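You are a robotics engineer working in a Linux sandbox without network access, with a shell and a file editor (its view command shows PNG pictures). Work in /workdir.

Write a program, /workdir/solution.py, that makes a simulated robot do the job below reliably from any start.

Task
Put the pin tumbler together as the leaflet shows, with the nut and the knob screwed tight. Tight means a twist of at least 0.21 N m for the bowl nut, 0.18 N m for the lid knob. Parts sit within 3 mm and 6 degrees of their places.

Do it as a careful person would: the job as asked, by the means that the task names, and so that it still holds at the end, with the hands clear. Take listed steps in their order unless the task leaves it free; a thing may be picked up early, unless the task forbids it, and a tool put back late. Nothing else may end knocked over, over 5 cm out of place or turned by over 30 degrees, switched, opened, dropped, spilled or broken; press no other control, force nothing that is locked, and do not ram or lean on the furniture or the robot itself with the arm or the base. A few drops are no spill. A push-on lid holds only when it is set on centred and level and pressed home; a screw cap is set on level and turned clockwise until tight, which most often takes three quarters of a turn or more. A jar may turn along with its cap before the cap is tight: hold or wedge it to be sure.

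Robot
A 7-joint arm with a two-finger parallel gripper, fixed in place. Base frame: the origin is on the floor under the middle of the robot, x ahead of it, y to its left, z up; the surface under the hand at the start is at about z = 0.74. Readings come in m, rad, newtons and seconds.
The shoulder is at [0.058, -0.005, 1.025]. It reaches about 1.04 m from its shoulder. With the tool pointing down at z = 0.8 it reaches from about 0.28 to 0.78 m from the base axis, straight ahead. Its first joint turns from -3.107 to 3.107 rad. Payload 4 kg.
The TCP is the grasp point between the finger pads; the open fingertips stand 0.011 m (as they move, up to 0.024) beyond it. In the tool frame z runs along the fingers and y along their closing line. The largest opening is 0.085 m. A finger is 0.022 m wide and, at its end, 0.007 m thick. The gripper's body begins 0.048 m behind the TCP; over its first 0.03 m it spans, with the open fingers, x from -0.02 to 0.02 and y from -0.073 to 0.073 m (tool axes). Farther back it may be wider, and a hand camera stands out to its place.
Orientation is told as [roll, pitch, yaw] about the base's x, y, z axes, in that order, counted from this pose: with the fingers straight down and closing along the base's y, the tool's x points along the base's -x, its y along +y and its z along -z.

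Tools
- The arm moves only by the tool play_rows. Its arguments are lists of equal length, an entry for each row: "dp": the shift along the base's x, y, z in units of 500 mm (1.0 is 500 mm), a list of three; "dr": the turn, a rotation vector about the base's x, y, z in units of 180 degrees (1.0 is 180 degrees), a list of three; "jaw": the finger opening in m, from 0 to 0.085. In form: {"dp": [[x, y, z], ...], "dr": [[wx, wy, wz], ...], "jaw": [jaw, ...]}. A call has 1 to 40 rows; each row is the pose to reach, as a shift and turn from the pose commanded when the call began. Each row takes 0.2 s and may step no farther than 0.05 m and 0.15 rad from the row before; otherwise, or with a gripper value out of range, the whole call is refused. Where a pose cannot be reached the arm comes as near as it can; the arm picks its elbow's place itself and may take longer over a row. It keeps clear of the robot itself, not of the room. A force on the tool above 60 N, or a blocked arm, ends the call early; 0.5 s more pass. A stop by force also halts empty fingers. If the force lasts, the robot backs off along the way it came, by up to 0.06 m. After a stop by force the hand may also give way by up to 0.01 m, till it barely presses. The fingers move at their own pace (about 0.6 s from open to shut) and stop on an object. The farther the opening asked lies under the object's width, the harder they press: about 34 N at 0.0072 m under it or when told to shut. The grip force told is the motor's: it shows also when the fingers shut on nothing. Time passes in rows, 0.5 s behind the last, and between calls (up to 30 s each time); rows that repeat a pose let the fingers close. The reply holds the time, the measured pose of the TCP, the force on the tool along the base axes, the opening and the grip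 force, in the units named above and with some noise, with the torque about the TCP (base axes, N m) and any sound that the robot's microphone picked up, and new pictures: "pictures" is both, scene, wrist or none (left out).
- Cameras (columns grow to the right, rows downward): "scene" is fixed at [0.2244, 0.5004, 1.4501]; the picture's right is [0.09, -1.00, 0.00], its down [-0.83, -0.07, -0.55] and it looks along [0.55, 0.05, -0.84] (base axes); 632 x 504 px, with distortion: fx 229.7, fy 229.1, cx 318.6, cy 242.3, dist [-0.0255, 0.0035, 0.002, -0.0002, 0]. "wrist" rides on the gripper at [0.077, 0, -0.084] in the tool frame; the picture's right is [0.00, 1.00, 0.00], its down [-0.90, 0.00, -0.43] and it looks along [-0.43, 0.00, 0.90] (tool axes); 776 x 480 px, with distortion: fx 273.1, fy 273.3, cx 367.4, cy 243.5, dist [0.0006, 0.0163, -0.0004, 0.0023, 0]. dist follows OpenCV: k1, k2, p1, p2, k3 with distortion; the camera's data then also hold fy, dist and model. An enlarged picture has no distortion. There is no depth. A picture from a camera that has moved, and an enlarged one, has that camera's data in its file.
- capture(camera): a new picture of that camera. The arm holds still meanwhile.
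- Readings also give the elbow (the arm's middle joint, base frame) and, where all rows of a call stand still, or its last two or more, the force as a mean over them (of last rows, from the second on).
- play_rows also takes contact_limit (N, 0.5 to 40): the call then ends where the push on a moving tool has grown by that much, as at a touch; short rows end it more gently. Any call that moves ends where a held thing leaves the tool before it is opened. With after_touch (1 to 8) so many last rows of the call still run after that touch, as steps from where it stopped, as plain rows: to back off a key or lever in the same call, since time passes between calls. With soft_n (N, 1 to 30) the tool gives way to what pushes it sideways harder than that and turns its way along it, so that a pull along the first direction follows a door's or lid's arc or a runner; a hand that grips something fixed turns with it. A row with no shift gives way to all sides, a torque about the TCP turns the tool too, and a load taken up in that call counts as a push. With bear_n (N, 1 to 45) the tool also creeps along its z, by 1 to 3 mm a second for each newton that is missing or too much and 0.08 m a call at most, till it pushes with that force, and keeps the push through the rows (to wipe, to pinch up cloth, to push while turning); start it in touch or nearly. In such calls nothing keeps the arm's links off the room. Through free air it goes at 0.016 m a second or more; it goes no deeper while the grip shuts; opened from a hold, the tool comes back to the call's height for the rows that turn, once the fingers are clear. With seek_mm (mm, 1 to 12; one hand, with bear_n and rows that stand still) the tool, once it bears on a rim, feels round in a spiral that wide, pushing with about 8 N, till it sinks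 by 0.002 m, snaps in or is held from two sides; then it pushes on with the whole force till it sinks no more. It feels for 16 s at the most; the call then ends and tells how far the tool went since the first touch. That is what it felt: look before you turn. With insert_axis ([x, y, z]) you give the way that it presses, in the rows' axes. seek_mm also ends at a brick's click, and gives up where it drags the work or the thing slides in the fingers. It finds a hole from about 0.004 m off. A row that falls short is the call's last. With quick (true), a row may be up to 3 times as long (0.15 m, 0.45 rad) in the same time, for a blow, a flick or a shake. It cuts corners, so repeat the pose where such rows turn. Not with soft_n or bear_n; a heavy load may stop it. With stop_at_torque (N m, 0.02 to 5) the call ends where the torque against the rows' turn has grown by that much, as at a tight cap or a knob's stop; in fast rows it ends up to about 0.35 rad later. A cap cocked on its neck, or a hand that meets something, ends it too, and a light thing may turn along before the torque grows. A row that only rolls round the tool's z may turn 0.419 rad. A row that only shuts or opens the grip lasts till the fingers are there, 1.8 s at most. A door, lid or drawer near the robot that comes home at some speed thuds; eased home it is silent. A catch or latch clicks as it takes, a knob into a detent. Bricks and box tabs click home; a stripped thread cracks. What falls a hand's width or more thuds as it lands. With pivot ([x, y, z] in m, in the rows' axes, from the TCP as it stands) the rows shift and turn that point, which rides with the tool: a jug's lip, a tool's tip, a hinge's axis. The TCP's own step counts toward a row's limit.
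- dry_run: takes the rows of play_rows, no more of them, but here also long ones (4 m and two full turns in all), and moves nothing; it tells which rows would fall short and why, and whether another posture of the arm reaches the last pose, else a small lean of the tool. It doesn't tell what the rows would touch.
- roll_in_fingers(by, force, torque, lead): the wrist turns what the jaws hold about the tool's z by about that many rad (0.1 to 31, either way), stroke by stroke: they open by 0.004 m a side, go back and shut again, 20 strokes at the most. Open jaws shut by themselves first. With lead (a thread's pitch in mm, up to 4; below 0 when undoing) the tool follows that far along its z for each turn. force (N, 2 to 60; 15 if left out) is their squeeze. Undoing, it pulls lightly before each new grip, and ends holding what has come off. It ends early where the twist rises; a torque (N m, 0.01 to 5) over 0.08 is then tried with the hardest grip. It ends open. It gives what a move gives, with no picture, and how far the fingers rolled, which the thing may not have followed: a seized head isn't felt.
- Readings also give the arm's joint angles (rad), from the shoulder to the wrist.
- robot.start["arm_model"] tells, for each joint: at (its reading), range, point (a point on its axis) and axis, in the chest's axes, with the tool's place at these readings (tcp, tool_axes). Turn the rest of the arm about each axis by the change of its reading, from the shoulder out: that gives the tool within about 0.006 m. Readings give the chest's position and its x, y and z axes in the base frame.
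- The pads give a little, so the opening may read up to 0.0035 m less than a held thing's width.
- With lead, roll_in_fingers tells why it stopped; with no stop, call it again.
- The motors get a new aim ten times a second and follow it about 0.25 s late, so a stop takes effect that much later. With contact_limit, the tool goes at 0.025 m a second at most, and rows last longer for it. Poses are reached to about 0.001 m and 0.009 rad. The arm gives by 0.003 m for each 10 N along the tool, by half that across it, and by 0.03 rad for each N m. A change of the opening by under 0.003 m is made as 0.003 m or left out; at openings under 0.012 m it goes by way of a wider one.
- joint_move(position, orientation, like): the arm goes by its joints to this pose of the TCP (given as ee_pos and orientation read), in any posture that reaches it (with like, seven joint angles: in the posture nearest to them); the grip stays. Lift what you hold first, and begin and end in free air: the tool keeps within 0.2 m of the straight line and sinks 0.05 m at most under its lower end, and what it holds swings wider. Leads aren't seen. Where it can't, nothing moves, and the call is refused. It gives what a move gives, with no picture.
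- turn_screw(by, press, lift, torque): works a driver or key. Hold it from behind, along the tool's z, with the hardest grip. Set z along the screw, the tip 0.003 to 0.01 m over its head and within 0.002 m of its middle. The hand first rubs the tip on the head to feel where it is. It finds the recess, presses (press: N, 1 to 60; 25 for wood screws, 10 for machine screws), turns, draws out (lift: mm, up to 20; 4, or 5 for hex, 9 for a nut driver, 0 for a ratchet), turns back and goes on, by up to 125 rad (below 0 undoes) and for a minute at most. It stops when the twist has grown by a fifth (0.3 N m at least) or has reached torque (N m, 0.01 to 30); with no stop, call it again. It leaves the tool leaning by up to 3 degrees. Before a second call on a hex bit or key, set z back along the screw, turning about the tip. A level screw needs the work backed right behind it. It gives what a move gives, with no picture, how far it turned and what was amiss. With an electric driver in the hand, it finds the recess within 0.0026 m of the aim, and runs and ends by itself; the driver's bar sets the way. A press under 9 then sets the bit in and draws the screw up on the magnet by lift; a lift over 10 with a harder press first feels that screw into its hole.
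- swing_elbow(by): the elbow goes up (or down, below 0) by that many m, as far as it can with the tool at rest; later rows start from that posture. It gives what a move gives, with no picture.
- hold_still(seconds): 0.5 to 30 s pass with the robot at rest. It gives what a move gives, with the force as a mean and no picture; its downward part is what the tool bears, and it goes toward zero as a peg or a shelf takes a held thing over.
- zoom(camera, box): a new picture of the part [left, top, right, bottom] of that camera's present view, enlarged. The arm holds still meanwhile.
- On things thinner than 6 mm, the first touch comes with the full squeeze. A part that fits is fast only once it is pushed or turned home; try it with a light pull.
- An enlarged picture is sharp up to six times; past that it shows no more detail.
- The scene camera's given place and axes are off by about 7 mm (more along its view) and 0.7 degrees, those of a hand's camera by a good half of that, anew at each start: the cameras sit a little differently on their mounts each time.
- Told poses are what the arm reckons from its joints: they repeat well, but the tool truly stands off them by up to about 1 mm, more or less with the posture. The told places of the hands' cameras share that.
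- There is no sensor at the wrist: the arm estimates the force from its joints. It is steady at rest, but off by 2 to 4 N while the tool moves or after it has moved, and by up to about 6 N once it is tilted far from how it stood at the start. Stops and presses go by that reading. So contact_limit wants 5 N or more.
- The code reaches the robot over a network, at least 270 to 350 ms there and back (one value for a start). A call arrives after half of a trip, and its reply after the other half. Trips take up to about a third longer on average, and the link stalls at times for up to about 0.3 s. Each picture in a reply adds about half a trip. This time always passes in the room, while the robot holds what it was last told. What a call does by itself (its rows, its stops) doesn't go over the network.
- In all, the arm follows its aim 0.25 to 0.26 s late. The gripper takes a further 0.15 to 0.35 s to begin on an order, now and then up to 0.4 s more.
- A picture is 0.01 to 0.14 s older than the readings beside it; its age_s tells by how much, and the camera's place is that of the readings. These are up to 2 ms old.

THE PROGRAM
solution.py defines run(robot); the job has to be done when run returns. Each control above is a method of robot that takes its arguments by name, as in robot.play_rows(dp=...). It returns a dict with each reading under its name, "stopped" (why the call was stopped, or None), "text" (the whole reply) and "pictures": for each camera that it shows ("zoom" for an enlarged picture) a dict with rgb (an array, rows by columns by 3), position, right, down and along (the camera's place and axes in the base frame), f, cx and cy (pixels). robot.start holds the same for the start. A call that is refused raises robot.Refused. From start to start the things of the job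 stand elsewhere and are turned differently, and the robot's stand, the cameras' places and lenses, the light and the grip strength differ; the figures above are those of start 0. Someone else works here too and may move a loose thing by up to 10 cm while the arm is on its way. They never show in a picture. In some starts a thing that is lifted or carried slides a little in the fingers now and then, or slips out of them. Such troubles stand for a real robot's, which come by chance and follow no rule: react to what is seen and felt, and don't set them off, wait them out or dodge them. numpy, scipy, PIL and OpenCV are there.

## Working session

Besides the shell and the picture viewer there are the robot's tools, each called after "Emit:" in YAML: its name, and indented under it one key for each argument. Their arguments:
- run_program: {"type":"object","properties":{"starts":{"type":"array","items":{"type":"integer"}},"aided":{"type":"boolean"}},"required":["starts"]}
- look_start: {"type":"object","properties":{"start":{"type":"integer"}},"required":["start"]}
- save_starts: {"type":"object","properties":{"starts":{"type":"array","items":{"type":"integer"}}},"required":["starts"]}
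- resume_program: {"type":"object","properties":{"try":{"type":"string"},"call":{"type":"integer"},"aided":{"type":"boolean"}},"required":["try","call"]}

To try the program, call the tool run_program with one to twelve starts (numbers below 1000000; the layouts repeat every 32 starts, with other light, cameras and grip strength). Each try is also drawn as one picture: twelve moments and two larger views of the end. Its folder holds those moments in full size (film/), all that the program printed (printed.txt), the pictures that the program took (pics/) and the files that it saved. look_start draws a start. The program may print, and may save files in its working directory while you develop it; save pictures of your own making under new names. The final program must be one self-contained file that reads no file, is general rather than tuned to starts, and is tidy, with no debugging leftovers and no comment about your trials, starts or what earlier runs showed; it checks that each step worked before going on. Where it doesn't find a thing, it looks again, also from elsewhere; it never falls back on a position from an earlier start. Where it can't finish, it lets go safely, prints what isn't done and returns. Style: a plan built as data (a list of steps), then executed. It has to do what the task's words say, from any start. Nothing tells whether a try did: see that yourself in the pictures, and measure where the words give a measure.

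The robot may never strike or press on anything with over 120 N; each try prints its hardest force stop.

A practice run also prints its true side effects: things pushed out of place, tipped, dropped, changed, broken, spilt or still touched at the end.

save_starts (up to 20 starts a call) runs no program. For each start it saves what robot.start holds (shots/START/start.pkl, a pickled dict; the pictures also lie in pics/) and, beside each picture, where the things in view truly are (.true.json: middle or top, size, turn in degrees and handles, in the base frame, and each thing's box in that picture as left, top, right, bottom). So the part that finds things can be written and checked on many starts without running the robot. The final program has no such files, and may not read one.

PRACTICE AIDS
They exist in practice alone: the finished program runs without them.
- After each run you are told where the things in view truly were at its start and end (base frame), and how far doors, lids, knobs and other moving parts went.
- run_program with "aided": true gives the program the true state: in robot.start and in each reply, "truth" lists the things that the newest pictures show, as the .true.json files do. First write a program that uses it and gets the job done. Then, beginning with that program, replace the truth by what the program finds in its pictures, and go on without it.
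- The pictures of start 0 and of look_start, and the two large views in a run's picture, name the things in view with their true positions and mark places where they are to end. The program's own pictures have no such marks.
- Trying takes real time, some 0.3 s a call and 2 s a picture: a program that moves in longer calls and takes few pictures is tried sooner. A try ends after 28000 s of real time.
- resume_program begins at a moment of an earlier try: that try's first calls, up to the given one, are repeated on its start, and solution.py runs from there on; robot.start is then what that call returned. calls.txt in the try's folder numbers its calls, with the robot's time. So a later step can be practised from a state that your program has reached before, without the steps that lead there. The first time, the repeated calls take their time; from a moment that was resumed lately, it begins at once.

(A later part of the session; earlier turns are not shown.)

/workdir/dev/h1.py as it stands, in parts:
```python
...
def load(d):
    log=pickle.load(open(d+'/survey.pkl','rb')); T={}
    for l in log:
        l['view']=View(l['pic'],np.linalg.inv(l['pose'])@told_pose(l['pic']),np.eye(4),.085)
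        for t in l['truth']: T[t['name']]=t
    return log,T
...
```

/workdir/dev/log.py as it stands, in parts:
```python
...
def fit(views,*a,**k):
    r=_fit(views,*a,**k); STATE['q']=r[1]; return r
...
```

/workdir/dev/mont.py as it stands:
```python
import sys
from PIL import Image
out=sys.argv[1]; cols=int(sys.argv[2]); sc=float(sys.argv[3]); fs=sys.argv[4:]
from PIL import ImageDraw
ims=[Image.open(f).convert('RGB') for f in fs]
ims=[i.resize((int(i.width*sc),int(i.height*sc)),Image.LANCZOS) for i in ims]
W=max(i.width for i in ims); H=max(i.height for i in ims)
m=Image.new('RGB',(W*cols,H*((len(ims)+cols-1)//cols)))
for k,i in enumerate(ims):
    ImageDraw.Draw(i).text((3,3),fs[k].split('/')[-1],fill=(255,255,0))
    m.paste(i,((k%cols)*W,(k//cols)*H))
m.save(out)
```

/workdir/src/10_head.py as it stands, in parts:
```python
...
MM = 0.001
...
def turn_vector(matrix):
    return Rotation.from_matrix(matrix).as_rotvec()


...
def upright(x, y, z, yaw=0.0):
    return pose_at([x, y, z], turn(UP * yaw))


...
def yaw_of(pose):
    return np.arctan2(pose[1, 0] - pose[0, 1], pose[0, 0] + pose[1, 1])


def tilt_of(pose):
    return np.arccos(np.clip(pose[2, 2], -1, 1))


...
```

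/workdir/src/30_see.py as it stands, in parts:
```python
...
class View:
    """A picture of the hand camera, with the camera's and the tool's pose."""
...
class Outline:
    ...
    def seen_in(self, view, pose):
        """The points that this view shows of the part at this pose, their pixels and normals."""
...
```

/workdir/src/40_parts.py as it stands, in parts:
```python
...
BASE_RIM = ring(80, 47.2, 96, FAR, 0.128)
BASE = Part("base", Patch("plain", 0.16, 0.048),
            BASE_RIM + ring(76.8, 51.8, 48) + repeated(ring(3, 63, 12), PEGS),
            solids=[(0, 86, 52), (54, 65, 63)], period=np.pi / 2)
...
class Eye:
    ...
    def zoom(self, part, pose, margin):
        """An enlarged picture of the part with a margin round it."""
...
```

Emit:
run_program:
  starts: [32]

```text
start 32: the program ran to its end; ended at 82 s after 37 calls; force stops 0; side effects: none; picture: runs/012_start32/film.png
truly, at the start (base frame, m): coil spring middle [0.471, 0.234, 0.767], turned -43.0 degrees; coil spring middle [0.5, 0.206, 0.767], turned -43.0 degrees; coil spring middle [0.53, 0.179, 0.767], turned -43.0 degrees; coil spring middle [0.559, 0.152, 0.767], turned -43.0 degrees; motor deck middle [0.26, 0.455, 0.815], turned -10.0 degrees; tumbler bowl middle [0.424, 0.661, 0.782], turned -6.0 degrees; thick washer middle [0.592, 0.121, 0.756], turned -43.0 degrees; tumbler lid middle [0.705, 0.235, 0.751], turned -47.0 degrees; bowl nut middle [0.64, 0.077, 0.753], turned -43.0 degrees; lid knob middle [0.757, 0.021, 0.75], turned 5.0 degrees; tumbler base middle [0.544, 0.375, 0.771], turned -45.0 degrees; spring board middle [0.563, 0.149, 0.749], turned -43.0 degrees
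truly, at the end (base frame, m): coil spring middle [0.471, 0.234, 0.767], turned -43.0 degrees; coil spring middle [0.5, 0.206, 0.767], turned -43.0 degrees; coil spring middle [0.53, 0.179, 0.767], turned -43.0 degrees; coil spring middle [0.559, 0.152, 0.767], turned -43.0 degrees; motor deck middle [0.26, 0.455, 0.815], turned -10.0 degrees; tumbler bowl middle [0.424, 0.661, 0.782], turned -6.0 degrees; thick washer middle [0.592, 0.121, 0.756], turned -43.0 degrees; tumbler lid middle [0.705, 0.235, 0.751], turned -47.0 degrees; bowl nut middle [0.64, 0.077, 0.753], turned -43.0 degrees; lid knob middle [0.757, 0.021, 0.75], turned 5.0 degrees; tumbler base middle [0.547, 0.371, 0.771], turned -45.0 degrees; spring board middle [0.563, 0.149, 0.749], turned -43.0 degrees; leaflet middle [0.792, 0.521, 0.873], turned -46.0 degrees
/workdir/runs/012_start32
time_s: 71.1
ee_pos: [0.4901, 0.4434, 0.7955]
orientation: [-0.007, -0.04, 2.244]
wrist_force: [-14.3, 20.5, -0.9]
torque: [-0.25, 0.34, -0.1]
opening: 0.0
grip_force: 14.1
joint angles: [0.665, 0.977, -0.248, 1.145, 0.192, 1.03, -1.799]
elbow: [0.338, 0.21, 1.2611]
joints allow a turn about the tool's z of: [1.92, -5.236]
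chest position: [-0.0002, 0.0002, 1.0248]
chest axes: [[1.0, 0.0, 0.0003], [0.0, 1.0, -0.0003], [-0.0003, 0.0003, 1.0]]
```

```bash
cd /workdir; cut -c1-230 runs/012_start32/log.txt
```

```text
   0.0    arm [ 334.   331.6 1068.6] lean 0 tw 2.3 F [0.0, 0.0, 0.0] op 85.1 q [-0.04  0.01  1.41  2.25]  
   0.0 STEP survey
   8.0    arm [ 571.7   72.4 1031.1] lean 25 tw 0.0 F [0.4, 0.3, 0.1] op 85.1 q [-0.52  0.24  0.75 -0.2 ]  
   9.0    arm [ 570.7   72.2 1030.3] lean 25 tw -0.0 F [-0.3, -0.9, 0.6] op 85.1 q [-0.51  0.23  0.73 -0.2 ] miss [-0.73  0.02 -0.31] 0.4 
  12.3    arm [ 466.9  318.6 1030.1] lean 25 tw -0.0 F [-1.1, -0.3, -0.8] op 85.1 q [-0.7   0.35  0.75 -0.3 ] miss [ 0.05  0.49 -0.74] 0.2 
  15.7    arm [ 253.1  478.9 1030.3] lean 25 tw -0.0 F [-1.4, 0.2, -3.0] op 85.1 q [-0.87  0.46  0.79 -0.39] miss [-0.14 -0.19 -0.36] 0.3 
  15.7 STEP find base
  19.5    arm [ 520.4  356.4 1030.4] lean 25 tw -0.0 F [-0.4, 0.0, -2.3] op 85.1 q [-0.66  0.44  0.83 -0.34] miss [-0.14 -0.4  -0.18] 0.3 
  19.5  measure #4 base q 1.00 [546.19 376.43 740.  ] yaw 0 tilt 0.0 off [-0.84 -0.64  0.  ] cpu 0.2
  19.5 STEP calibrate base
  22.3    arm [546.  376.4 890. ] lean 0 tw -0.0 F [0.0, 0.5, -0.1] op 85.1 q [-0.55  0.44  1.29 -0.25] miss [-0.19 -0.03  0.  ] 0.1 
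  27.1    arm [546.3 376.6 889.9] lean 0 tw -2.0 F [0.3, 0.4, -1.0] op 85.1 q [-0.12  0.09  1.24 -2.05] miss [ 0.11  0.17 -0.1 ] 0.2 
  31.8    arm [546.3 375.9 970.2] lean 0 tw -0.0 F [0.1, 0.4, 0.1] op 85.1 q [-0.55  0.41  1.48 -0.21] miss [ 0.11 -0.53  0.2 ] 0.3 
  36.7    arm [546.  376.3 890. ] lean 0 tw 2.0 F [-0.6, 0.6, -3.0] op 85.1 q [-0.9   0.75  1.39  1.59] miss [-0.19 -0.13  0.  ] 0.2 
  36.7  calibrated q 0.94 [544.55 374.51 740.  ] yaw -0 tilt 0.0 [-0.07  2.73  1.86] [0.07 0.11 0.1 ]
  36.7 CORR [[0.999997, -0.001685, 0.001931, -7.3e-05], [0.001687, 0.999998, -0.001148, 0.002728], [-0.001929, 0.001151, 0.999997, 0.001859], [0.0, 0.0, 0.0, 1.0]] [[-0.000313, -0.90255, -0.430585, 0.07671], [1.0, -0.000226, -0.00
  36.7 STEP find motor deck
  42.6    arm [ 246.6  423.2 1030.7] lean 25 tw -0.0 F [-0.1, 0.9, -1.7] op 85.1 q [-0.83  0.26  0.72 -0.23] miss [ 0.07 -0.01  0.17] 0.2 
  42.6  measure #9 motor deck q 1.00 [260.52 455.08 740.  ] yaw 35 tilt 0.0 off [0.49 1.49 0.  ] cpu 0.2
  42.6 STEP find bowl
  46.4    arm [ 409.3  631.  1030.1] lean 25 tw 0.0 F [-0.1, 0.5, -2.1] op 85.1 q [-0.63  0.54  1.1  -0.26] miss [ 0.44 -0.46 -0.5 ] 0.3 
  46.4  measure #10 bowl q 1.00 [424.69 661.23 740.  ] yaw 0 tilt 0.0 off [-0.34  0.63  0.  ] cpu 0.1
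  46.4 STEP find lid
  51.6    arm [ 673.1  222.7 1030.2] lean 25 tw -0.0 F [-0.5, 0.1, -0.4] op 85.1 q [-0.5   0.39  0.94 -0.26] miss [ 0.38 -0.53 -0.3 ] 0.3 
  51.6  measure #11 lid q 1.00 [705.18 234.67 740.  ] yaw 0 tilt 0.0 off [1.15 0.08 0.  ] cpu 0.1
  51.6 STEP find lid knob
  55.1    arm [ 721.6   20.4 1030.2] lean 25 tw 0.0 F [-1.5, -1.6, -0.1] op 85.1 q [-0.4   0.31  0.92 -0.2 ] miss [-0.13 -0.16 -0.29] 0.3 
  55.1  measure #12 lid knob q 0.98 [756.92  21.05 740.  ] yaw 5 tilt 0.0 off [ 1.89 -0.54  0.  ] cpu 0.2
  55.1 STEP find board
  59.8    arm [ 530.6  140.7 1030.7] lean 26 tw 0.0 F [0.1, -0.8, 0.3] op 85.1 q [-0.57  0.21  0.71 -0.18] miss [-0.51 -0.3   0.21] 0.4 
  59.8  measure #13 board q 1.00 [562.81 147.82 740.  ] yaw -43 tilt 0.0 off [-0.22 -2.77  0.  ] cpu 0.3
  64.4    arm [480.5 458.1 869.1] lean 0 tw -1.7 F [-0.3, 0.7, -2.1] op 0.0 q [-0.22  0.18  1.23 -1.84] miss [ 0.16  0.51 -0.1 ] 0.3 
  66.0    arm [480.3 458.4 839.4] lean 0 tw -1.7 F [-0.5, 0.4, -0.8] op 0.0 q [-0.24  0.21  1.15 -1.86] miss [-0.04  0.81 -0.6 ] 0.3 
  68.6    arm [480.4 457.6 794.4] lean 0 tw -1.7 F [0.4, 1.3, -0.6] op 0.0 q [-0.22  0.21  1.06 -1.87] miss [ 0.07 -0.23 -0.42] 0.2 
  71.1    arm [490.1 443.4 795.5] lean 2 tw -1.7 F [-14.3, 20.5, -0.9] op 0.0 q [-0.25  0.19  1.03 -1.8 ] miss [-14.71  17.29   0.81] 2.4 
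  72.6    arm [486.6 449.6 794.8] lean 0 tw -1.7 F [-2.0, 0.4, -1.4] op 0.0 q [-0.22  0.2   1.05 -1.85] miss [ 14.85 -17.54  -0.7 ] 2.3 
  75.4    arm [486.5 449.6 895.9] lean 0 tw -1.7 F [0.4, -0.4, -0.3] op 0.0 q [-0.25  0.2   1.27 -1.84] miss [-0.1  0.   1.1] 0.1 
  79.7    arm [ 517.9  353.9 1030.9] lean 25 tw -0.0 F [-0.4, -0.4, -0.6] op 85.1 q [-0.68  0.46  0.84 -0.36] miss [-0.26 -0.21  0.37] 0.4 
  81.5    arm [ 521.4  350.  1030.2] lean 25 tw 0.0 F [-0.5, -0.5, -0.5] op 85.1 q [-0.69  0.45  0.84 -0.35] miss [ 0.28  0.02 -0.37] 0.3 
  81.5  measure #15 base q 1.00 [547.57 370.99 740.  ] yaw 0 tilt 0.0 off [-0.12  0.8   0.  ] cpu 0.2
```

```bash
cd /workdir && cat src/*.py dev/log.py > solution.py
```

```text
(no output)
```

Emit:
run_program:
  starts: [7,13,12,3]

```text
start 7: the program ran to its end; ended at 321 s after 177 calls; force stops 0; side effects: none; picture: runs/013_start7/film.png
truly, at the start (base frame, m): coil spring middle [0.545, 0.131, 0.767], turned -51.0 degrees; coil spring middle [0.57, 0.1, 0.767], turned -51.0 degrees; coil spring middle [0.595, 0.069, 0.767], turned -51.0 degrees; coil spring middle [0.621, 0.038, 0.767], turned -51.0 degrees; motor deck middle [0.315, 0.401, 0.815], turned -135.0 degrees; tumbler bowl middle [0.443, 0.555, 0.782], turned -45.0 degrees; thick washer middle [0.649, 0.003, 0.756], turned -51.0 degrees; tumbler lid middle [0.789, 0.188, 0.751], turned -162.0 degrees; bowl nut middle [0.69, -0.047, 0.753], turned -51.0 degrees; lid knob middle [0.917, 0.056, 0.75], turned 162.0 degrees; tumbler base middle [0.58, 0.339, 0.771], turned -45.0 degrees
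truly, at the end (base frame, m): coil spring middle [0.545, 0.131, 0.767], turned -51.0 degrees; coil spring middle [0.57, 0.1, 0.767], turned -51.0 degrees; coil spring middle [0.595, 0.069, 0.767], turned -51.0 degrees; coil spring middle [0.621, 0.038, 0.767], turned -51.0 degrees; motor deck middle [0.315, 0.401, 0.815], turned -135.0 degrees; tumbler bowl middle [0.443, 0.555, 0.782], turned -45.0 degrees; thick washer middle [0.649, 0.003, 0.756], turned -51.0 degrees; tumbler lid middle [0.789, 0.188, 0.751], turned -162.0 degrees; bowl nut middle [0.69, -0.047, 0.753], turned -51.0 degrees; lid knob middle [0.917, 0.056, 0.75], turned 162.0 degrees; tumbler base middle [0.58, 0.339, 0.771], turned -45.0 degrees; leaflet middle [0.682, 0.617, 0.873], turned -49.0 degrees; spring board middle [0.624, 0.034, 0.749], turned -51.0 degrees
find base: the base is nowhere to be seen
find base: the base is nowhere to be seen
find base: the base is nowhere to be seen
find base: the base is nowhere to be seen
Not done: find base, calibrate base, find motor deck, find bowl, find lid, find lid knob, find board, put spring 1, put spring 2, put spring 3, put spring 4, put motor deck, put bowl, put washer, put nut, tighten nut, put lid, put lid knob, tighten lid knob, stand clear

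start 13: the program ran to its end; ended at 235 s after 143 calls; force stops 0; side effects: vt spring1 is still touched; picture: runs/013_start13/film.png
truly, at the start (base frame, m): coil spring middle [0.534, 0.204, 0.767], turned -44.0 degrees; coil spring middle [0.563, 0.176, 0.767], turned -44.0 degrees; coil spring middle [0.592, 0.149, 0.767], turned -44.0 degrees; coil spring middle [0.621, 0.121, 0.767], turned -44.0 degrees; motor deck middle [0.327, 0.496, 0.815], turned 179.0 degrees; tumbler bowl middle [0.524, 0.796, 0.782], turned 64.0 degrees; thick washer middle [0.653, 0.09, 0.756], turned -44.0 degrees; tumbler lid middle [0.749, 0.263, 0.751], turned -11.0 degrees; bowl nut middle [0.7, 0.045, 0.753], turned -44.0 degrees; lid knob middle [0.824, 0.082, 0.75], turned -52.0 degrees; spring board middle [0.624, 0.118, 0.749], turned -44.0 degrees; tumbler base middle [0.58, 0.41, 0.771], turned -45.0 degrees
truly, at the end (base frame, m): coil spring middle [0.64, 0.41, 0.809], turned 22.0 degrees; coil spring middle [0.584, 0.473, 0.822], turned 24.0 degrees; coil spring middle [0.592, 0.148, 0.767], turned -44.0 degrees; coil spring middle [0.621, 0.121, 0.767], turned -44.0 degrees; motor deck middle [0.327, 0.496, 0.815], turned 179.0 degrees; tumbler bowl middle [0.524, 0.796, 0.782], turned 64.0 degrees; thick washer middle [0.653, 0.09, 0.756], turned -44.0 degrees; tumbler lid middle [0.749, 0.263, 0.751], turned -11.0 degrees; bowl nut middle [0.7, 0.045, 0.753], turned -44.0 degrees; lid knob middle [0.824, 0.082, 0.75], turned -52.0 degrees; tumbler base middle [0.58, 0.41, 0.771], turned -45.0 degrees; leaflet middle [0.831, 0.582, 0.873], turned -38.0 degrees; spring board middle [0.624, 0.117, 0.749], turned -44.0 degrees
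find bowl: the bowl is nowhere to be seen
put spring 2: the spring does not go down to its place
put spring 2: the spring does not go down to its place
put spring 2: the spring does not go down to its place
put spring 2: the spring does not go down to its place
Not done: put spring 2, put spring 3, put spring 4, put motor deck, put bowl, put washer, put nut, tighten nut, put lid, put lid knob, tighten lid knob, stand clear

start 12: the program ran to its end; ended at 187 s after 111 calls; force stops 0; side effects: vt spring0 is still touched; picture: runs/013_start12/film.png
truly, at the start (base frame, m): coil spring middle [0.52, 0.239, 0.767], turned -39.0 degrees; coil spring middle [0.551, 0.213, 0.767], turned -39.0 degrees; coil spring middle [0.582, 0.188, 0.767], turned -39.0 degrees; coil spring middle [0.613, 0.163, 0.767], turned -39.0 degrees; motor deck middle [0.311, 0.469, 0.815], turned 121.0 degrees; tumbler bowl middle [0.486, 0.62, 0.782], turned -86.0 degrees; thick washer middle [0.648, 0.135, 0.756], turned -39.0 degrees; tumbler lid middle [0.833, 0.276, 0.751], turned -52.0 degrees; bowl nut middle [0.699, 0.094, 0.753], turned -39.0 degrees; lid knob middle [0.843, 0.069, 0.75], turned 0.0 degrees; tumbler base middle [0.615, 0.375, 0.771], turned -45.0 degrees; spring board middle [0.617, 0.16, 0.749], turned -39.0 degrees
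truly, at the end (base frame, m): coil spring middle [0.677, 0.377, 0.822], turned 17.0 degrees; coil spring middle [0.551, 0.213, 0.767], turned -39.0 degrees; coil spring middle [0.582, 0.188, 0.767], turned -39.0 degrees; coil spring middle [0.613, 0.163, 0.767], turned -39.0 degrees; motor deck middle [0.311, 0.469, 0.815], turned 121.0 degrees; tumbler bowl middle [0.486, 0.62, 0.782], turned -86.0 degrees; thick washer middle [0.648, 0.135, 0.756], turned -39.0 degrees; tumbler lid middle [0.833, 0.276, 0.751], turned -52.0 degrees; bowl nut middle [0.699, 0.094, 0.753], turned -39.0 degrees; lid knob middle [0.843, 0.069, 0.75], turned 0.0 degrees; tumbler base middle [0.615, 0.375, 0.771], turned -45.0 degrees; spring board middle [0.617, 0.16, 0.749], turned -39.0 degrees; leaflet middle [0.809, 0.651, 0.873], turned -46.0 degrees
put spring 1: the spring does not go down to its place
put spring 1: the spring does not keep its place in the fingers
put spring 1: the spring does not go down to its place
put spring 1: the spring does not go down to its place
Not done: put spring 1, put spring 2, put spring 3, put spring 4, put motor deck, put bowl, put washer, put nut, tighten nut, put lid, put lid knob, tighten lid knob, stand clear

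start 3: the program ran to its end; ended at 148 s after 99 calls; force stops 0; side effects: vt spring0 is still touched; picture: runs/013_start3/film.png
truly, at the start (base frame, m): coil spring middle [0.402, 0.229, 0.767], turned -44.0 degrees; coil spring middle [0.431, 0.201, 0.767], turned -44.0 degrees; coil spring middle [0.459, 0.174, 0.767], turned -44.0 degrees; coil spring middle [0.488, 0.146, 0.767], turned -44.0 degrees; motor deck middle [0.155, 0.52, 0.815], turned 36.0 degrees; tumbler bowl middle [0.347, 0.784, 0.782], turned -40.0 degrees; thick washer middle [0.52, 0.114, 0.756], turned -44.0 degrees; tumbler lid middle [0.642, 0.248, 0.751], turned 16.0 degrees; bowl nut middle [0.567, 0.069, 0.753], turned -44.0 degrees; lid knob middle [0.769, 0.094, 0.75], turned -85.0 degrees; tumbler base middle [0.438, 0.41, 0.771], turned -45.0 degrees
truly, at the end (base frame, m): coil spring middle [0.5, 0.412, 0.829], turned 29.0 degrees; coil spring middle [0.431, 0.201, 0.767], turned -44.0 degrees; coil spring middle [0.459, 0.174, 0.767], turned -44.0 degrees; coil spring middle [0.488, 0.146, 0.767], turned -44.0 degrees; motor deck middle [0.155, 0.52, 0.815], turned 36.0 degrees; tumbler bowl middle [0.347, 0.784, 0.782], turned -40.0 degrees; thick washer middle [0.52, 0.114, 0.756], turned -44.0 degrees; tumbler lid middle [0.642, 0.248, 0.751], turned 16.0 degrees; bowl nut middle [0.567, 0.069, 0.753], turned -44.0 degrees; tumbler base middle [0.438, 0.41, 0.771], turned -45.0 degrees; leaflet middle [0.672, 0.582, 0.873], turned -49.0 degrees; spring board middle [0.491, 0.142, 0.749], turned -44.0 degrees
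put spring 1: the spring does not go down to its place
put spring 1: the spring does not go down to its place
put spring 1: the spring does not go down to its place
put spring 1: the spring does not keep its place in the fingers
Not done: put spring 1, put spring 2, put spring 3, put spring 4, put motor deck, put bowl, put washer, put nut, tighten nut, put lid, put lid knob, tighten lid knob, stand clear
```

```bash
cd /workdir; grep -v CORR runs/013_start3/log.txt | cut -c1-250 | sed -n '12,75p'
```

```text
  20.9    arm [437.2 416.3 889.7] lean 0 tw 0.0 F [-0.9, -0.5, -0.6] op 85.1 q [-0.6   0.46  1.18 -0.32] miss [-0.67  0.08 -0.3 ] 0.2 
  25.8    arm [438. 417. 890.] lean 0 tw -2.0 F [-1.7, -0.2, 1.6] op 85.1 q [-0.12  0.09  1.12 -2.06] miss [0.13 0.78 0.  ] 0.2 
  30.7    arm [437.8 416.2 969.7] lean 0 tw -0.0 F [-0.9, -0.9, -1.0] op 85.1 q [-0.6   0.4   1.37 -0.27] miss [-0.07 -0.02 -0.3 ] 0.3 
  35.5    arm [437.7 416.5 890.4] lean 0 tw 2.0 F [-0.3, -0.9, -0.1] op 85.1 q [-1.01  0.8   1.32  1.47] miss [-0.17  0.28  0.4 ] 0.1 
  35.5  calibrated q 0.93 [438.26 410.44 740.  ] yaw -0 tilt 0.0 [ 2.84  0.82 -2.08] [-0.6   0.13 -0.02]
  35.5 STEP find motor deck
  40.9    arm [ 149.8  489.1 1031.6] lean 25 tw -0.0 F [0.3, -1.6, 0.4] op 85.1 q [-0.89  0.4   0.76 -0.35] miss [ 0.15 -0.32  1.21] 0.3 
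  42.0    arm [ 149.7  489.6 1029.8] lean 25 tw 0.0 F [0.2, -1.7, 0.4] op 85.1 q [-0.89  0.4   0.75 -0.35] miss [ 0.05  0.18 -0.59] 0.2 
  42.0  measure #9 motor deck q 1.00 [155.01 519.97 740.  ] yaw -9 tilt 0.0 off [-0.77 -2.28  0.  ] cpu 0.2
  42.0 STEP find bowl
  46.3    arm [ 332.3  716.3 1030.3] lean 25 tw -0.0 F [-0.6, -1.7, -0.3] op 85.1 q [-0.62  0.57  1.23 -0.2 ] miss [-0.2  -0.23 -0.11] 0.2 
  46.3  measure #10 bowl q 1.00 [346.01 784.04 740.  ] yaw 0 tilt 0.0 off [-1.77 27.8   0.  ] cpu 0.1
  46.3 STEP find lid
  51.5    arm [ 611.5  235.7 1030.8] lean 25 tw 0.0 F [-1.0, -1.5, -0.5] op 85.1 q [-0.53  0.35  0.85 -0.26] miss [ 0.47 -0.49  0.36] 0.4 
  51.5  measure #11 lid q 1.00 [641.78 248.95 740.  ] yaw 0 tilt 0.0 off [ 0.  -0.3  0. ] cpu 0.1
  51.5 STEP find lid knob
  54.8    arm [ 735.1   88.8 1029.9] lean 25 tw -0.0 F [-1.4, -2.2, 0.5] op 85.1 q [-0.43  0.35  0.98 -0.21] miss [ 0.46 -0.16 -0.56] 0.3 
  54.8  measure #12 lid knob q 0.90 [767.98  94.28 740.  ] yaw -25 tilt 0.0 off [0.2  1.03 0.  ] cpu 0.2
  54.8 STEP find board
  59.6    arm [ 459.4  133.9 1030.3] lean 25 tw 0.0 F [-0.7, -0.9, 0.0] op 85.1 q [-0.6   0.04  0.68 -0.04] miss [-0.67  0.19 -0.14] 0.4 
  59.6  measure #13 board q 0.95 [490.57 142.99 740.  ] yaw -44 tilt 0.0 off [-1.21 -1.26  0.  ] cpu 0.2
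  59.6 STEP put spring 1
  63.6    arm [401.7 230.4 848.3] lean 0 tw -1.1 F [-0.7, -0.7, 0.5] op 35.3 q [-0.4   0.3   0.76 -1.38] miss [ 0.47 -0.01  0.1 ] 0.2 
  65.1    arm [401.4 230.5 821.8] lean 0 tw -1.1 F [-1.0, 0.1, 1.4] op 35.3 q [-0.36  0.33  0.68 -1.4 ] miss [ 0.17  0.09 -0.02] 0.2 
  65.1  measure #14 spring q 0.91 [401.6  229.35 748.  ] yaw -44 tilt 0.0 off [ 0.37 -1.06  0.  ] cpu 0.1
  66.7    arm [401.7 229.5 822. ] lean 0 tw -1.1 F [-1.0, 0.3, 1.6] op 35.3 q [-0.36  0.33  0.68 -1.4 ] miss [0.22 0.21 0.19] 0.2 
  68.8    arm [401.8 228.9 789.7] lean 0 tw -1.1 F [-0.2, -0.4, 0.5] op 35.3 q [-0.32  0.36  0.59 -1.43] miss [ 0.35 -0.3   0.01] 0.1 
  70.5    arm [401.8 229.  790.1] lean 0 tw -1.1 F [0.7, -0.6, 0.6] op 18.5 q [-0.32  0.35  0.59 -1.43] miss [ 0.25 -0.11  0.41] 0.5 
  72.3    arm [401.6 229.  865.9] lean 0 tw -1.1 F [-0.8, -0.9, 0.0] op 18.5 q [-0.42  0.28  0.81 -1.37] miss [-0.03 -0.08  0.79] 0.3 
  76.1    arm [497.  410.4 864.4] lean 0 tw 0.0 F [-1.4, -1.5, -0.1] op 18.5 q [-0.67  0.57  1.23 -0.34] miss [-1.05  0.09 -0.7 ] 0.0 
  76.1  held #15 spring q 0.86 [492.75 406.73 819.49] yaw 28 tilt 5.0 change(tool) [-5.27 -0.06  2.8 ] [ 0.32 -5.03  0.03] cpu 0.2
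  78.4    arm [498.6 411.1 852.3] lean 5 tw 0.0 F [-0.1, -0.9, 0.2] op 18.5 q [-0.66  0.6   1.06 -0.39] miss [-0.26 -0.25  0.07] 0.3 
  79.5    arm [499.1 411.6 851.5] lean 5 tw 0.0 F [-0.8, -0.8, -0.4] op 18.5 q [-0.66  0.6   1.06 -0.39] miss [-0.03  0.22 -0.7 ] 0.2 
  80.6    arm [499.1 411.5 852.2] lean 5 tw 0.0 F [-0.8, -0.7, -0.7] op 18.5 q [-0.66  0.6   1.06 -0.39] miss [-0.02  0.31 -0.37] 0.1 
  80.6  held #16 spring q 0.81 [497.3  409.77 806.35] yaw 28 tilt 0.6 change(tool) [-0.86  0.24  0.54] [-0.35 -0.56 -0.03] cpu 0.2
  82.4    arm [499.  411.6 853.6] lean 5 tw 0.0 F [-0.8, -0.7, -0.7] op 18.5 q [-0.66  0.6   1.06 -0.39] miss [-0.4  -0.04  0.62] 0.1 
  83.4    arm [499.7 411.7 852.1] lean 5 tw 0.0 F [-0.8, -0.3, 0.1] op 18.5 q [-0.66  0.6   1.06 -0.39] miss [ 0.05 -0.21 -0.47] 0.1 
  84.4    arm [499.7 411.7 853.2] lean 5 tw 0.0 F [-0.7, -1.1, -0.2] op 18.5 q [-0.66  0.6   1.07 -0.39] miss [ 0.18 -0.4   0.18] 0.1 
  85.5    arm [499.6 411.7 853. ] lean 5 tw 0.0 F [-0.7, -1.1, 0.1] op 18.5 q [-0.66  0.6   1.07 -0.39] miss [ 0.22 -0.48  0.2 ] 0.0 
  87.3    arm [499.4 412.1 845.4] lean 5 tw 0.0 F [-0.1, -1.1, 1.1] op 18.5 q [-0.65  0.6   1.05 -0.39] miss [-0.05  0.07 13.69] 0.1 stopped in row 5: the force on the tool changed by as much as was asked; the commanded pose now lies on the row's lin
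  87.3  held #17 spring q 0.83 [497.55 410.04 799.36] yaw 28 tilt 0.8 change(tool) [-0.19  0.21  0.18] [-0.23 -0.06 -0.02] cpu 0.2
  89.6    arm [499.7 412.2 845.1] lean 5 tw 0.0 F [0.0, -0.2, -0.1] op 18.5 q [-0.65  0.6   1.05 -0.39] miss [ 0.3   0.1  13.06] 0.1 stopped in row 4: the force on the tool changed by as much as was asked; the commanded pose now lies on the row's lin
  89.6  held #18 spring q 0.82 [497.56 410.06 799.62] yaw 28 tilt 2.4 change(tool) [-0.3  -0.15 -0.59] [ 0.13 -1.71  0.01] cpu 0.2
  89.6 TROUBLE the spring does not go down to its place
  91.7    arm [499.8 412.1 868.8] lean 5 tw 0.0 F [-0.3, -0.8, -0.2] op 18.5 q [-0.66  0.58  1.1  -0.37] miss [ 0.1  -0.1  -0.08] 0.0 
  93.3    arm [498.6 410.6 869.1] lean 8 tw 0.0 F [-0.6, -0.6, 0.4] op 18.5 q [-0.66  0.59  1.02 -0.4 ] miss [ 0.08 -0.35  0.53] 0.2 
  93.3  held #19 spring q 0.81 [497.76 409.89 823.36] yaw 28 tilt 0.2 change(tool) [-0.01 -0.    0.17] [-0.08  0.12 -0.01] cpu 0.2
  95.5    arm [498.1 411.5 852.3] lean 7 tw 0.0 F [-1.4, -0.7, 0.3] op 18.5 q [-0.65  0.6   0.99 -0.41] miss [-0.53  0.55 -0.44] 0.1 
  96.5    arm [498.7 410.5 853.9] lean 7 tw 0.0 F [-0.9, -0.6, 0.0] op 18.5 q [-0.65  0.6   0.99 -0.41] miss [-0.14 -0.21  0.94] 0.1 
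  97.6    arm [498.6 411.3 852.2] lean 7 tw 0.0 F [-0.3, -0.5, 0.0] op 18.5 q [-0.65  0.6   0.99 -0.41] miss [-0.09  0.26 -0.12] 0.1 
  98.6    arm [498.5 411.4 852.1] lean 7 tw 0.0 F [-0.5, -0.8, 0.1] op 18.5 q [-0.65  0.6   0.99 -0.41] miss [-0.13  0.53 -0.61] 0.1 
  99.7    arm [498.6 410.3 853.3] lean 7 tw 0.0 F [-1.2, -0.3, -0.2] op 18.5 q [-0.65  0.6   0.99 -0.41] miss [-0.04 -0.4   0.26] 0.1 
  99.7  held #20 spring q 0.83 [498.34 410.28 808.15] yaw 28 tilt 0.9 change(tool) [ 1.05 -0.11 -0.46] [0.2  0.87 0.02] cpu 0.2
 101.5    arm [498.8 410.7 852. ] lean 7 tw 0.0 F [-1.1, 0.0, 0.7] op 18.5 q [-0.65  0.6   0.99 -0.41] miss [ 0.71  0.17 -0.2 ] 0.1 
 102.5    arm [497.6 410.2 851.9] lean 7 tw 0.0 F [-1.1, -0.1, 0.5] op 18.5 q [-0.65  0.6   0.98 -0.41] miss [ 0.   -0.   -0.36] 0.1 
 103.6    arm [497.7 410.3 852.8] lean 7 tw 0.0 F [-0.4, -0.4, 0.2] op 18.5 q [-0.65  0.6   0.99 -0.41] miss [-0.16  0.07  0.45] 0.1 
 104.6    arm [497.7 410.1 851.8] lean 7 tw 0.0 F [-0.6, -0.2, 0.1] op 18.5 q [-0.65  0.6   0.98 -0.41] miss [-0.29 -0.09 -0.16] 0.1 
 106.4    arm [498.3 410.5 845.3] lean 7 tw 0.0 F [-1.1, -0.4, 0.5] op 18.5 q [-0.64  0.6   0.97 -0.41] miss [ 0.4   0.33 14.04] 0.1 stopped in row 5: the force on the tool changed by as much as was asked; the commanded pose now lies on the row's lin
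 106.4  held #21 spring q 0.84 [497.24 409.72 799.43] yaw 28 tilt 0.1 change(tool) [-1.19  0.01  0.57] [ 0.   -0.92  0.  ] cpu 0.3
 108.7    arm [498.5 410.6 845.1] lean 7 tw 0.0 F [-0.6, -0.9, 0.3] op 18.5 q [-0.64  0.6   0.97 -0.41] miss [ 0.2   0.1  13.23] 0.0 stopped in row 4: the force on the tool changed by as much as was asked; the commanded pose now lies on the row's lin
 108.7  held #22 spring q 0.84 [498.14 410.45 800.51] yaw 28 tilt 0.2 change(tool) [ 1.1   0.02 -1.15] [-0.01 -0.17  0.  ] cpu 0.3
 108.7 TROUBLE the spring does not go down to its place
 110.9    arm [498.1 409.7 867.7] lean 7 tw 0.0 F [-0.2, -1.3, -0.7] op 18.5 q [-0.65  0.58  1.02 -0.39] miss [-0.4  -0.9   0.08] 0.0 
 112.0    arm [497.9 409.9 868. ] lean 7 tw 0.0 F [0.0, -1.0, -0.5] op 18.5 q [-0.65  0.58  1.02 -0.39] miss [ 0.04 -0.43  0.41] 0.2 
```

```bash
cd /workdir && grep -v '   arm' runs/013_start7/log.txt | cut -c1-200 | head -20;  grep -v '   arm' runs/013_start13/log.txt | grep -v CORR | cut -c1-200 | head -50; ls runs/013_start3/pics | head -50 | tr '\n' ' '
```

```text
   0.0 STEP survey
  15.1 STEP find base
  20.3  measure #4 base q 0.44 None off None cpu 0.2
  23.6  measure #5 base q 0.18 None off None cpu 0.2
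  28.9  measure #6 base q 0.30 None off None cpu 0.2
  38.1  measure #8 base q 0.20 None off None cpu 0.2
  46.4  measure #10 base q 0.31 None off None cpu 0.2
  54.7  measure #12 base q 0.17 None off None cpu 0.2
  69.4  measure #15 base q 0.23 None off None cpu 0.2
  72.6  measure #16 base q 0.47 None off None cpu 0.2
  77.3  measure #18 base q 0.48 None off None cpu 0.2
  80.3  measure #19 base q 0.30 None off None cpu 0.2
  84.6  measure #20 base q 0.16 None off None cpu 0.2
  90.5  measure #22 base q 0.20 None off None cpu 0.2
  94.8  measure #23 base q 0.48 None off None cpu 0.2
  94.8 TROUBLE the base is nowhere to be seen
  96.9  measure #24 base q 0.43 None off None cpu 0.1
 100.1  measure #25 base q 0.17 None off None cpu 0.2
 104.5  measure #26 base q 0.29 None off None cpu 0.2
 113.6  measure #28 base q 0.26 None off None cpu 0.2
   0.0 STEP survey
  16.3 STEP find base
  20.3  measure #4 base q 0.98 [578.82 405.33 740.  ] yaw 0 tilt 0.0 off [1.39 1.3  0.  ] cpu 0.2
  20.3 STEP calibrate base
  41.6  calibrated q 0.60 [580.33 410.52 740.  ] yaw -1 tilt 0.0 [-3.25 -1.06 -0.76] [ 0.73 -0.03  0.04]
  41.6 STEP find motor deck
  47.6  measure #9 motor deck q 1.00 [327.77 497.39 740.  ] yaw 44 tilt 0.0 off [0.39 0.43 0.  ] cpu 0.2
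  47.6 STEP find bowl
  55.6  measure #11 bowl q 0.51 None off None cpu 0.1
  86.2  measure #17 bowl q 0.12 None off None cpu 0.1
  90.5 TROUBLE the bowl is nowhere to be seen
  98.8  measure #20 bowl q 0.70 [525.34 798.14 740.  ] yaw 0 tilt 0.0 off [2.93 1.19 0.  ] cpu 0.1
  98.8 STEP find lid
 104.1  measure #21 lid q 0.98 [751.71 263.68 740.  ] yaw 0 tilt 0.0 off [-1.67  0.71  0.  ] cpu 0.1
 104.1 STEP find lid knob
 108.0  measure #22 lid knob q 0.86 [826.04  81.47 740.  ] yaw 8 tilt 0.0 off [ 0.65 -1.49  0.  ] cpu 0.2
 108.0 STEP find board
 112.2  measure #23 board q 0.99 [626.51 117.84 740.  ] yaw -44 tilt 0.0 off [-0.87 -1.13  0.  ] cpu 0.2
 112.2 STEP put spring 1
 117.5  measure #24 spring q 0.88 [532.98 203.8  748.  ] yaw -44 tilt 0.0 off [-2.99 -0.23  0.  ] cpu 0.1
 128.6  held #25 spring q 0.91 [640.83 409.65 823.41] yaw 22 tilt 0.1 change(tool) [ 1.05  0.73 -1.32] [0.29 0.47 0.  ] cpu 0.2
 132.9  held #26 spring q 0.90 [638.82 409.07 806.18] yaw 22 tilt 0.6 change(tool) [-1.23 -0.15  0.84] [ 0.26 -0.79  0.  ] cpu 0.3
 137.1  held #27 spring q 0.90 [639.17 409.46 790.61] yaw 22 tilt 0.6 change(tool) [ 0.09  0.04 -0.03] [-0.06  0.14  0.  ] cpu 0.3
 141.2  measure #28 spring q 0.95 [638.91 409.35 790.  ] yaw 22 tilt 0.0 off [-0.82 -0.3   0.  ] cpu 0.1
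 141.2 STEP put spring 2
 148.0  measure #29 spring q 0.88 [562.23 176.1  748.  ] yaw -44 tilt 0.0 off [-2.72 -0.34  0.  ] cpu 0.1
 159.3  held #30 spring q 0.91 [581.97 470.12 844.54] yaw 22 tilt 0.5 change(tool) [0.56 0.36 3.36] [ 0.2   0.57 -0.  ] cpu 0.2
 163.8  held #31 spring q 0.83 [575.43 464.54 802.6 ] yaw 22 tilt 6.1 change(tool) [-7.7   0.22  4.33] [-0.25 -6.17 -0.  ] cpu 0.3
 166.2  held #32 spring q 0.81 [580.96 469.44 806.63] yaw 22 tilt 0.4 change(tool) [-0.42  0.17  0.54] [-0.27  0.03 -0.03] cpu 0.2
 173.0  held #33 spring q 0.87 [581.59 470.67 800.53] yaw 22 tilt 0.8 change(tool) [ 1.02 -0.11 -1.32] [ 0.16 -0.67  0.01] cpu 0.2
 175.5  held #34 spring q 0.82 [581.35 471.03 800.25] yaw 22 tilt 4.5 change(tool) [-1.4  -0.08 -0.78] [ 0.13 -4.13  0.02] cpu 0.3
 175.5 TROUBLE the spring does not go down to its place
 180.0  held #35 spring q 0.86 [581.1  469.21 848.59] yaw 22 tilt 0.6 change(tool) [ 1.09 -0.05 -0.54] [0.04 0.97 0.01] cpu 0.3
 186.9  held #36 spring q 0.88 [580.97 470.31 807.  ] yaw 22 tilt 0.1 change(tool) [ 0.31 -0.06 -0.18] [0.11 0.17 0.02] cpu 0.2
 193.7  held #37 spring q 0.84 [580.35 469.8  800.53] yaw 22 tilt 1.9 change(tool) [-1.44 -0.    0.45] [ 0.02 -1.67  0.01] cpu 0.3
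 196.2  held #38 spring q 0.85 [580.65 470.12 801.04] yaw 22 tilt 2.9 change(tool) [ 0.39  0.01 -0.96] [-0.04 -1.43 -0.01] cpu 0.2
 196.2 TROUBLE the spring does not go down to its place
 200.6  held #39 spring q 0.80 [580.29 468.75 847.26] yaw 22 tilt 1.1 change(tool) [-0.75 -0.11  0.1 ] [ 0.2  -0.92  0.05] cpu 0.3
 207.8  held #40 spring q 0.84 [582.85 470.45 807.9 ] yaw 22 tilt 1.0 change(tool) [ 1.37  0.01 -0.62] [-0.03  1.2  -0.01] cpu 0.3
 214.2  held #41 spring q 0.82 [579.08 468.2  799.98] yaw 22 tilt 1.7 change(tool) [-2.72 -0.13  0.94] [ 0.2  -2.69  0.05] cpu 0.3
 216.8  held #42 spring q 0.77 [577.61 467.78 800.23] yaw 22 tilt 6.8 change(tool) [-2.72 -0.07 -0.78] [ 0.09 -5.56  0.03] cpu 0.3
 216.8 TROUBLE the spring does not go down to its place
 221.3  held #43 spring q 0.81 [581.4  469.49 847.34] yaw 22 tilt 0.4 change(tool) [ 0.24 -0.02 -0.18] [0.04 0.18 0.02] cpu 0.3
 227.9  held #44 spring q 0.80 [581.18 470.22 807.43] yaw 22 tilt 0.2 change(tool) [ 0.21  0.02 -0.22] [-0.05  0.06 -0.02] cpu 0.3
 231.5  held #45 spring q 0.83 [583.2  471.64 802.02] yaw 22 tilt 2.2 change(tool) [ 2.27  0.02 -0.55] [-0.04  2.38 -0.01] cpu 0.3
 234.0  held #46 spring q 0.78 [578.96 468.1  799.06] yaw 22 tilt 6.3 change(tool) [-6.64  0.04  0.44] [-0.1  -8.66 -0.03] cpu 0.3
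 234.0 TROUBLE the spring does not go down to its place
000_scene.json 000_scene.png 000_wrist.json 000_wrist.png 004_wrist.json 004_wrist.png 006_wrist.json 006_wrist.png 009_wrist.json 009_wrist.png 012_zoom.json 012_zoom.png 015_zoom.json 015_zoom.png 017_zoom.json 017_zoom.png 020_zoom.json 020_zoom.png 023_zoom.json 023_zoom.png 027_zoom.json 027_zoom.png 030_zoom.json 030_zoom.png 033_zoom.json 033_zoom.png 035_zoom.json 035_zoom.png 038_zoom.json 038_zoom.png 042_zoom.json 042_zoom.png 050_zoom.json 050_zoom.png 054_zoom.json 054_zoom.png 061_zoom.json 061_zoom.png 064_zoom.json 064_zoom.png 068_zoom.json 068_zoom.png 075_zoom.json 075_zoom.png 082_zoom.json 082_zoom.png 084_zoom.json 084_zoom.png 088_zoom.json 088_zoom.png 
```

```bash
cd /workdir && cat > dev/pic.py <<'E'
# usage: pic.py rundir n1 n2 ...  -> files of the n-th wrist/zoom pictures
import sys,glob
fs=sorted(f for f in glob.glob(sys.argv[1]+'/pics/*.png') if 'scene' not in f)
print(' '.join(fs[int(n)] for n in sys.argv[2:]))
E
python3 dev/mont.py pics/a.png 3 0.6 $(python3 dev/pic.py runs/013_start7 2 4) $(python3 dev/pic.py runs/013_start13 4 5 6 8); python3 dev/mont.py pics/b.png 3 0.6 $(python3 dev/pic.py runs/013_start3 14 15 16 17) $(python3 dev/pic.py runs/013_start13 30 31); python3 -c "
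from PIL import Image;import glob
print([Image.open(f).size for f in sorted(glob.glob('runs/013_start3/pics/*zoom.png'))[:16]])"
```

```text
[(776, 481), (776, 481), (776, 481), (776, 481), (776, 481), (776, 481), (776, 481), (776, 481), (776, 481), (776, 481), (776, 481), (776, 481), (776, 481), (776, 481), (776, 481), (776, 481)]
```

View /workdir/pics/a.png

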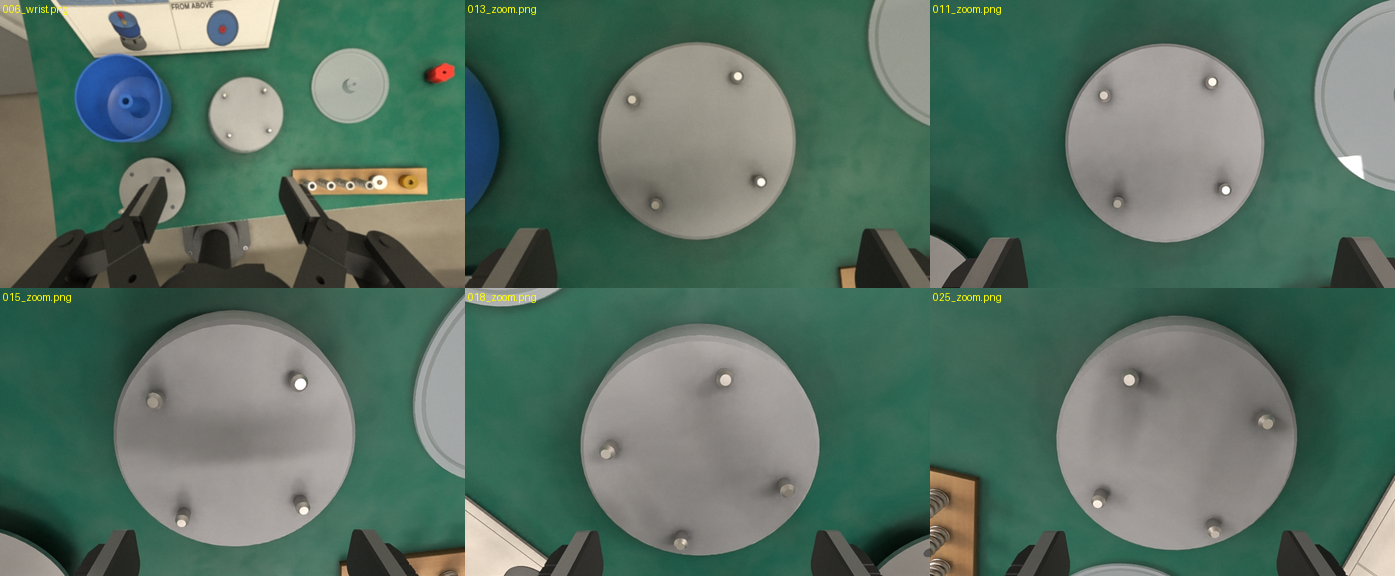

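View /workdir/pics/b.png

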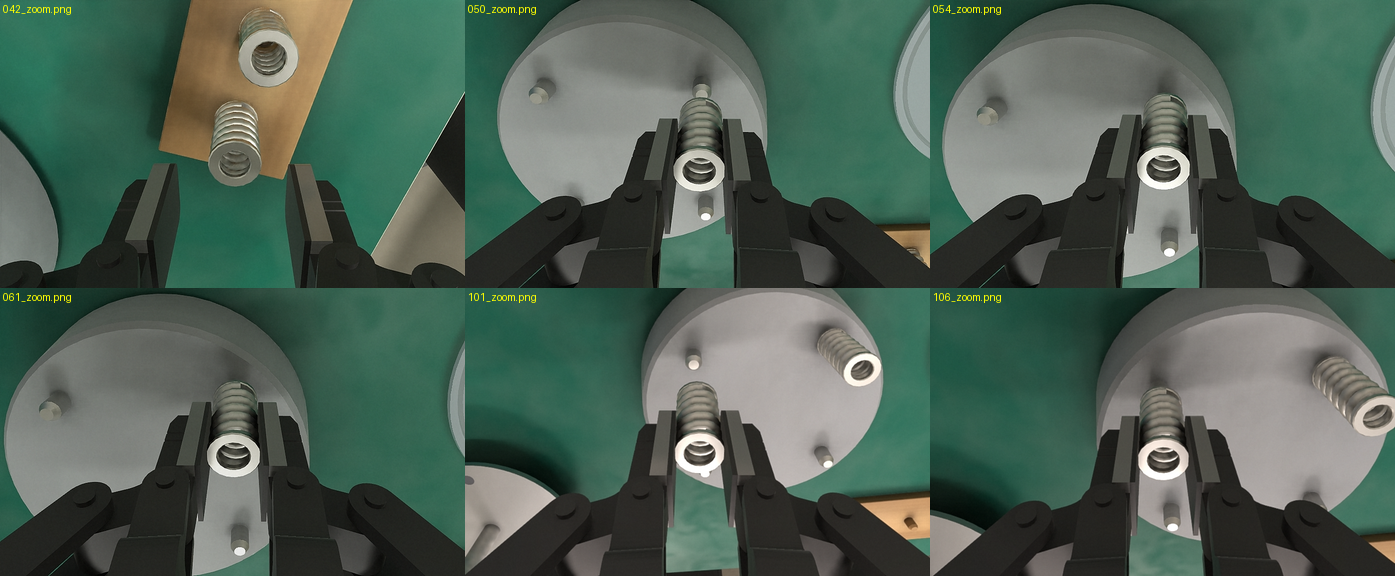

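```bash
cd /workdir && cat > dev/off.py <<'E'
import glob,pickle,time,sys,json,re
from PIL import Image
exec(''.join(open(f).read() for f in sorted(glob.glob('src/[1-6]*.py'))))
np.set_printoptions(precision=2,suppress=True,linewidth=200)
NOM=np.array([[0,-0.9026,-0.4305,0.0767],[1,0,0,0],[0,-0.4305,0.9026,-0.0847],[0,0,0,1.]])
class Run:
    def __init__(s,d):
        s.d=d; s.fs=sorted(f for f in glob.glob(d+'/pics/*.png') if 'scene' not in f); s.log=open(d+'/log.txt').read().split('\n')
        s.corr,s.mount=np.eye(4),NOM
        for l in s.log:
            if 'CORR' in l:
                a,b=l.split('CORR ')[1].split(']] [['); s.corr=np.array(eval(a+']]')); s.mount=np.array(eval('[['+b))
    def view(s,n,opening=.085,corr=None):
        f=s.fs[n]; c=json.load(open(f.replace('.png','.json'))); c['rgb']=np.array(Image.open(f).convert('RGB'))
        return View(c,s.mount,s.corr if corr is None else corr,opening)
def draw(v,o,p,k=1,crop=None):
    im=cv2.resize(v.rgb,None,fx=k,fy=k,interpolation=cv2.INTER_CUBIC); px=o.seen_in(v,p)[1]
    for q in px: cv2.circle(im,tuple(int(x) for x in np.rint((q+.5)*k-.5)),1,(255,0,255),-1)
    if crop:
        c=((px.min(0)+px.max(0))/2*k).astype(int); im=np.pad(im,((crop[1],crop[1]),(crop[0],crop[0]),(0,0)))[c[1]+crop[1]//2:c[1]+crop[1]//2+crop[1],c[0]+crop[0]//2:c[0]+crop[0]//2+crop[0]]
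    return im
def sheet(tiles,cols,f='pics/a.png'):
    tiles=list(tiles)
    while len(tiles)%cols: tiles.append(tiles[0]*0)
    Image.fromarray(np.vstack([np.hstack(tiles[i:i+cols]) for i in range(0,len(tiles),cols)])).save(f)
def fmt(p):
    return 'None' if p is None else '%s yaw %.1f tilt %.1f'%(p[:3,3]*1000,np.degrees(yaw_of(p)),np.degrees(tilt_of(p)))
E
cat > dev/k1.py <<'E'
exec(open('dev/off.py').read())
r=Run('runs/013_start13')
vs=[r.view(n,corr=np.eye(4)) for n in (5,6,7,8)]
base=upright(.57882,.40533,.74); leeway=[5*MM]*3+[.007]*3
for reaches in [(40,),(30,),(20,),(12,),(6,),(3,),(3,)]:
    base,q,c=fit(vs,BASE_RIM,base,[5*MM,5*MM,0,0,0,0],reaches,leeway)
    for v in vs: v.pose=v.pose
    cc=np.linalg.inv(vs[0].told)@vs[0].pose
    print(reaches,fmt(base),q,c[:3,3]*1000,np.degrees(turn_vector(c[:3,:3])))
vs=[r.view(n) for n in (5,6,7,8)]
sheet([draw(v,BASE.outline,upright(.58033,.41052,.74,-.01)) for v in vs],2)
E
python3 dev/k1.py
```

```text
(40,) [580.08 410.31 740.  ] yaw 0.0 tilt 0.0 0.46875 [-3.68  3.58  0.97] [ 1.5   0.13 -0.18]
(30,) [580.36 410.41 740.  ] yaw 0.0 tilt 0.0 0.359375 [-3.75  3.02  1.72] [ 1.32  0.13 -0.21]
(20,) [580.36 410.45 740.  ] yaw 0.0 tilt 0.0 0.390625 [-3.18  3.36  1.79] [ 1.41  0.   -0.17]
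(12,) [580.33 410.47 740.  ] yaw 0.0 tilt 0.0 0.4166666666666667 [0.15 2.53 2.86] [ 1.2  -0.61 -0.32]
(6,) [580.28 410.46 740.  ] yaw 0.0 tilt 0.0 0.21614583333333334 [-0.3  -0.15  0.9 ] [ 0.05 -0.12 -0.06]
(3,) [580.31 410.45 740.  ] yaw 0.0 tilt 0.0 0.19270833333333334 [-0.06  0.43  0.14] [ 0.1  -0.05 -0.03]
(3,) [580.32 410.47 740.  ] yaw 0.0 tilt 0.0 0.203125 [-0.03  0.42  0.12] [ 0.1  -0.06 -0.03]
```

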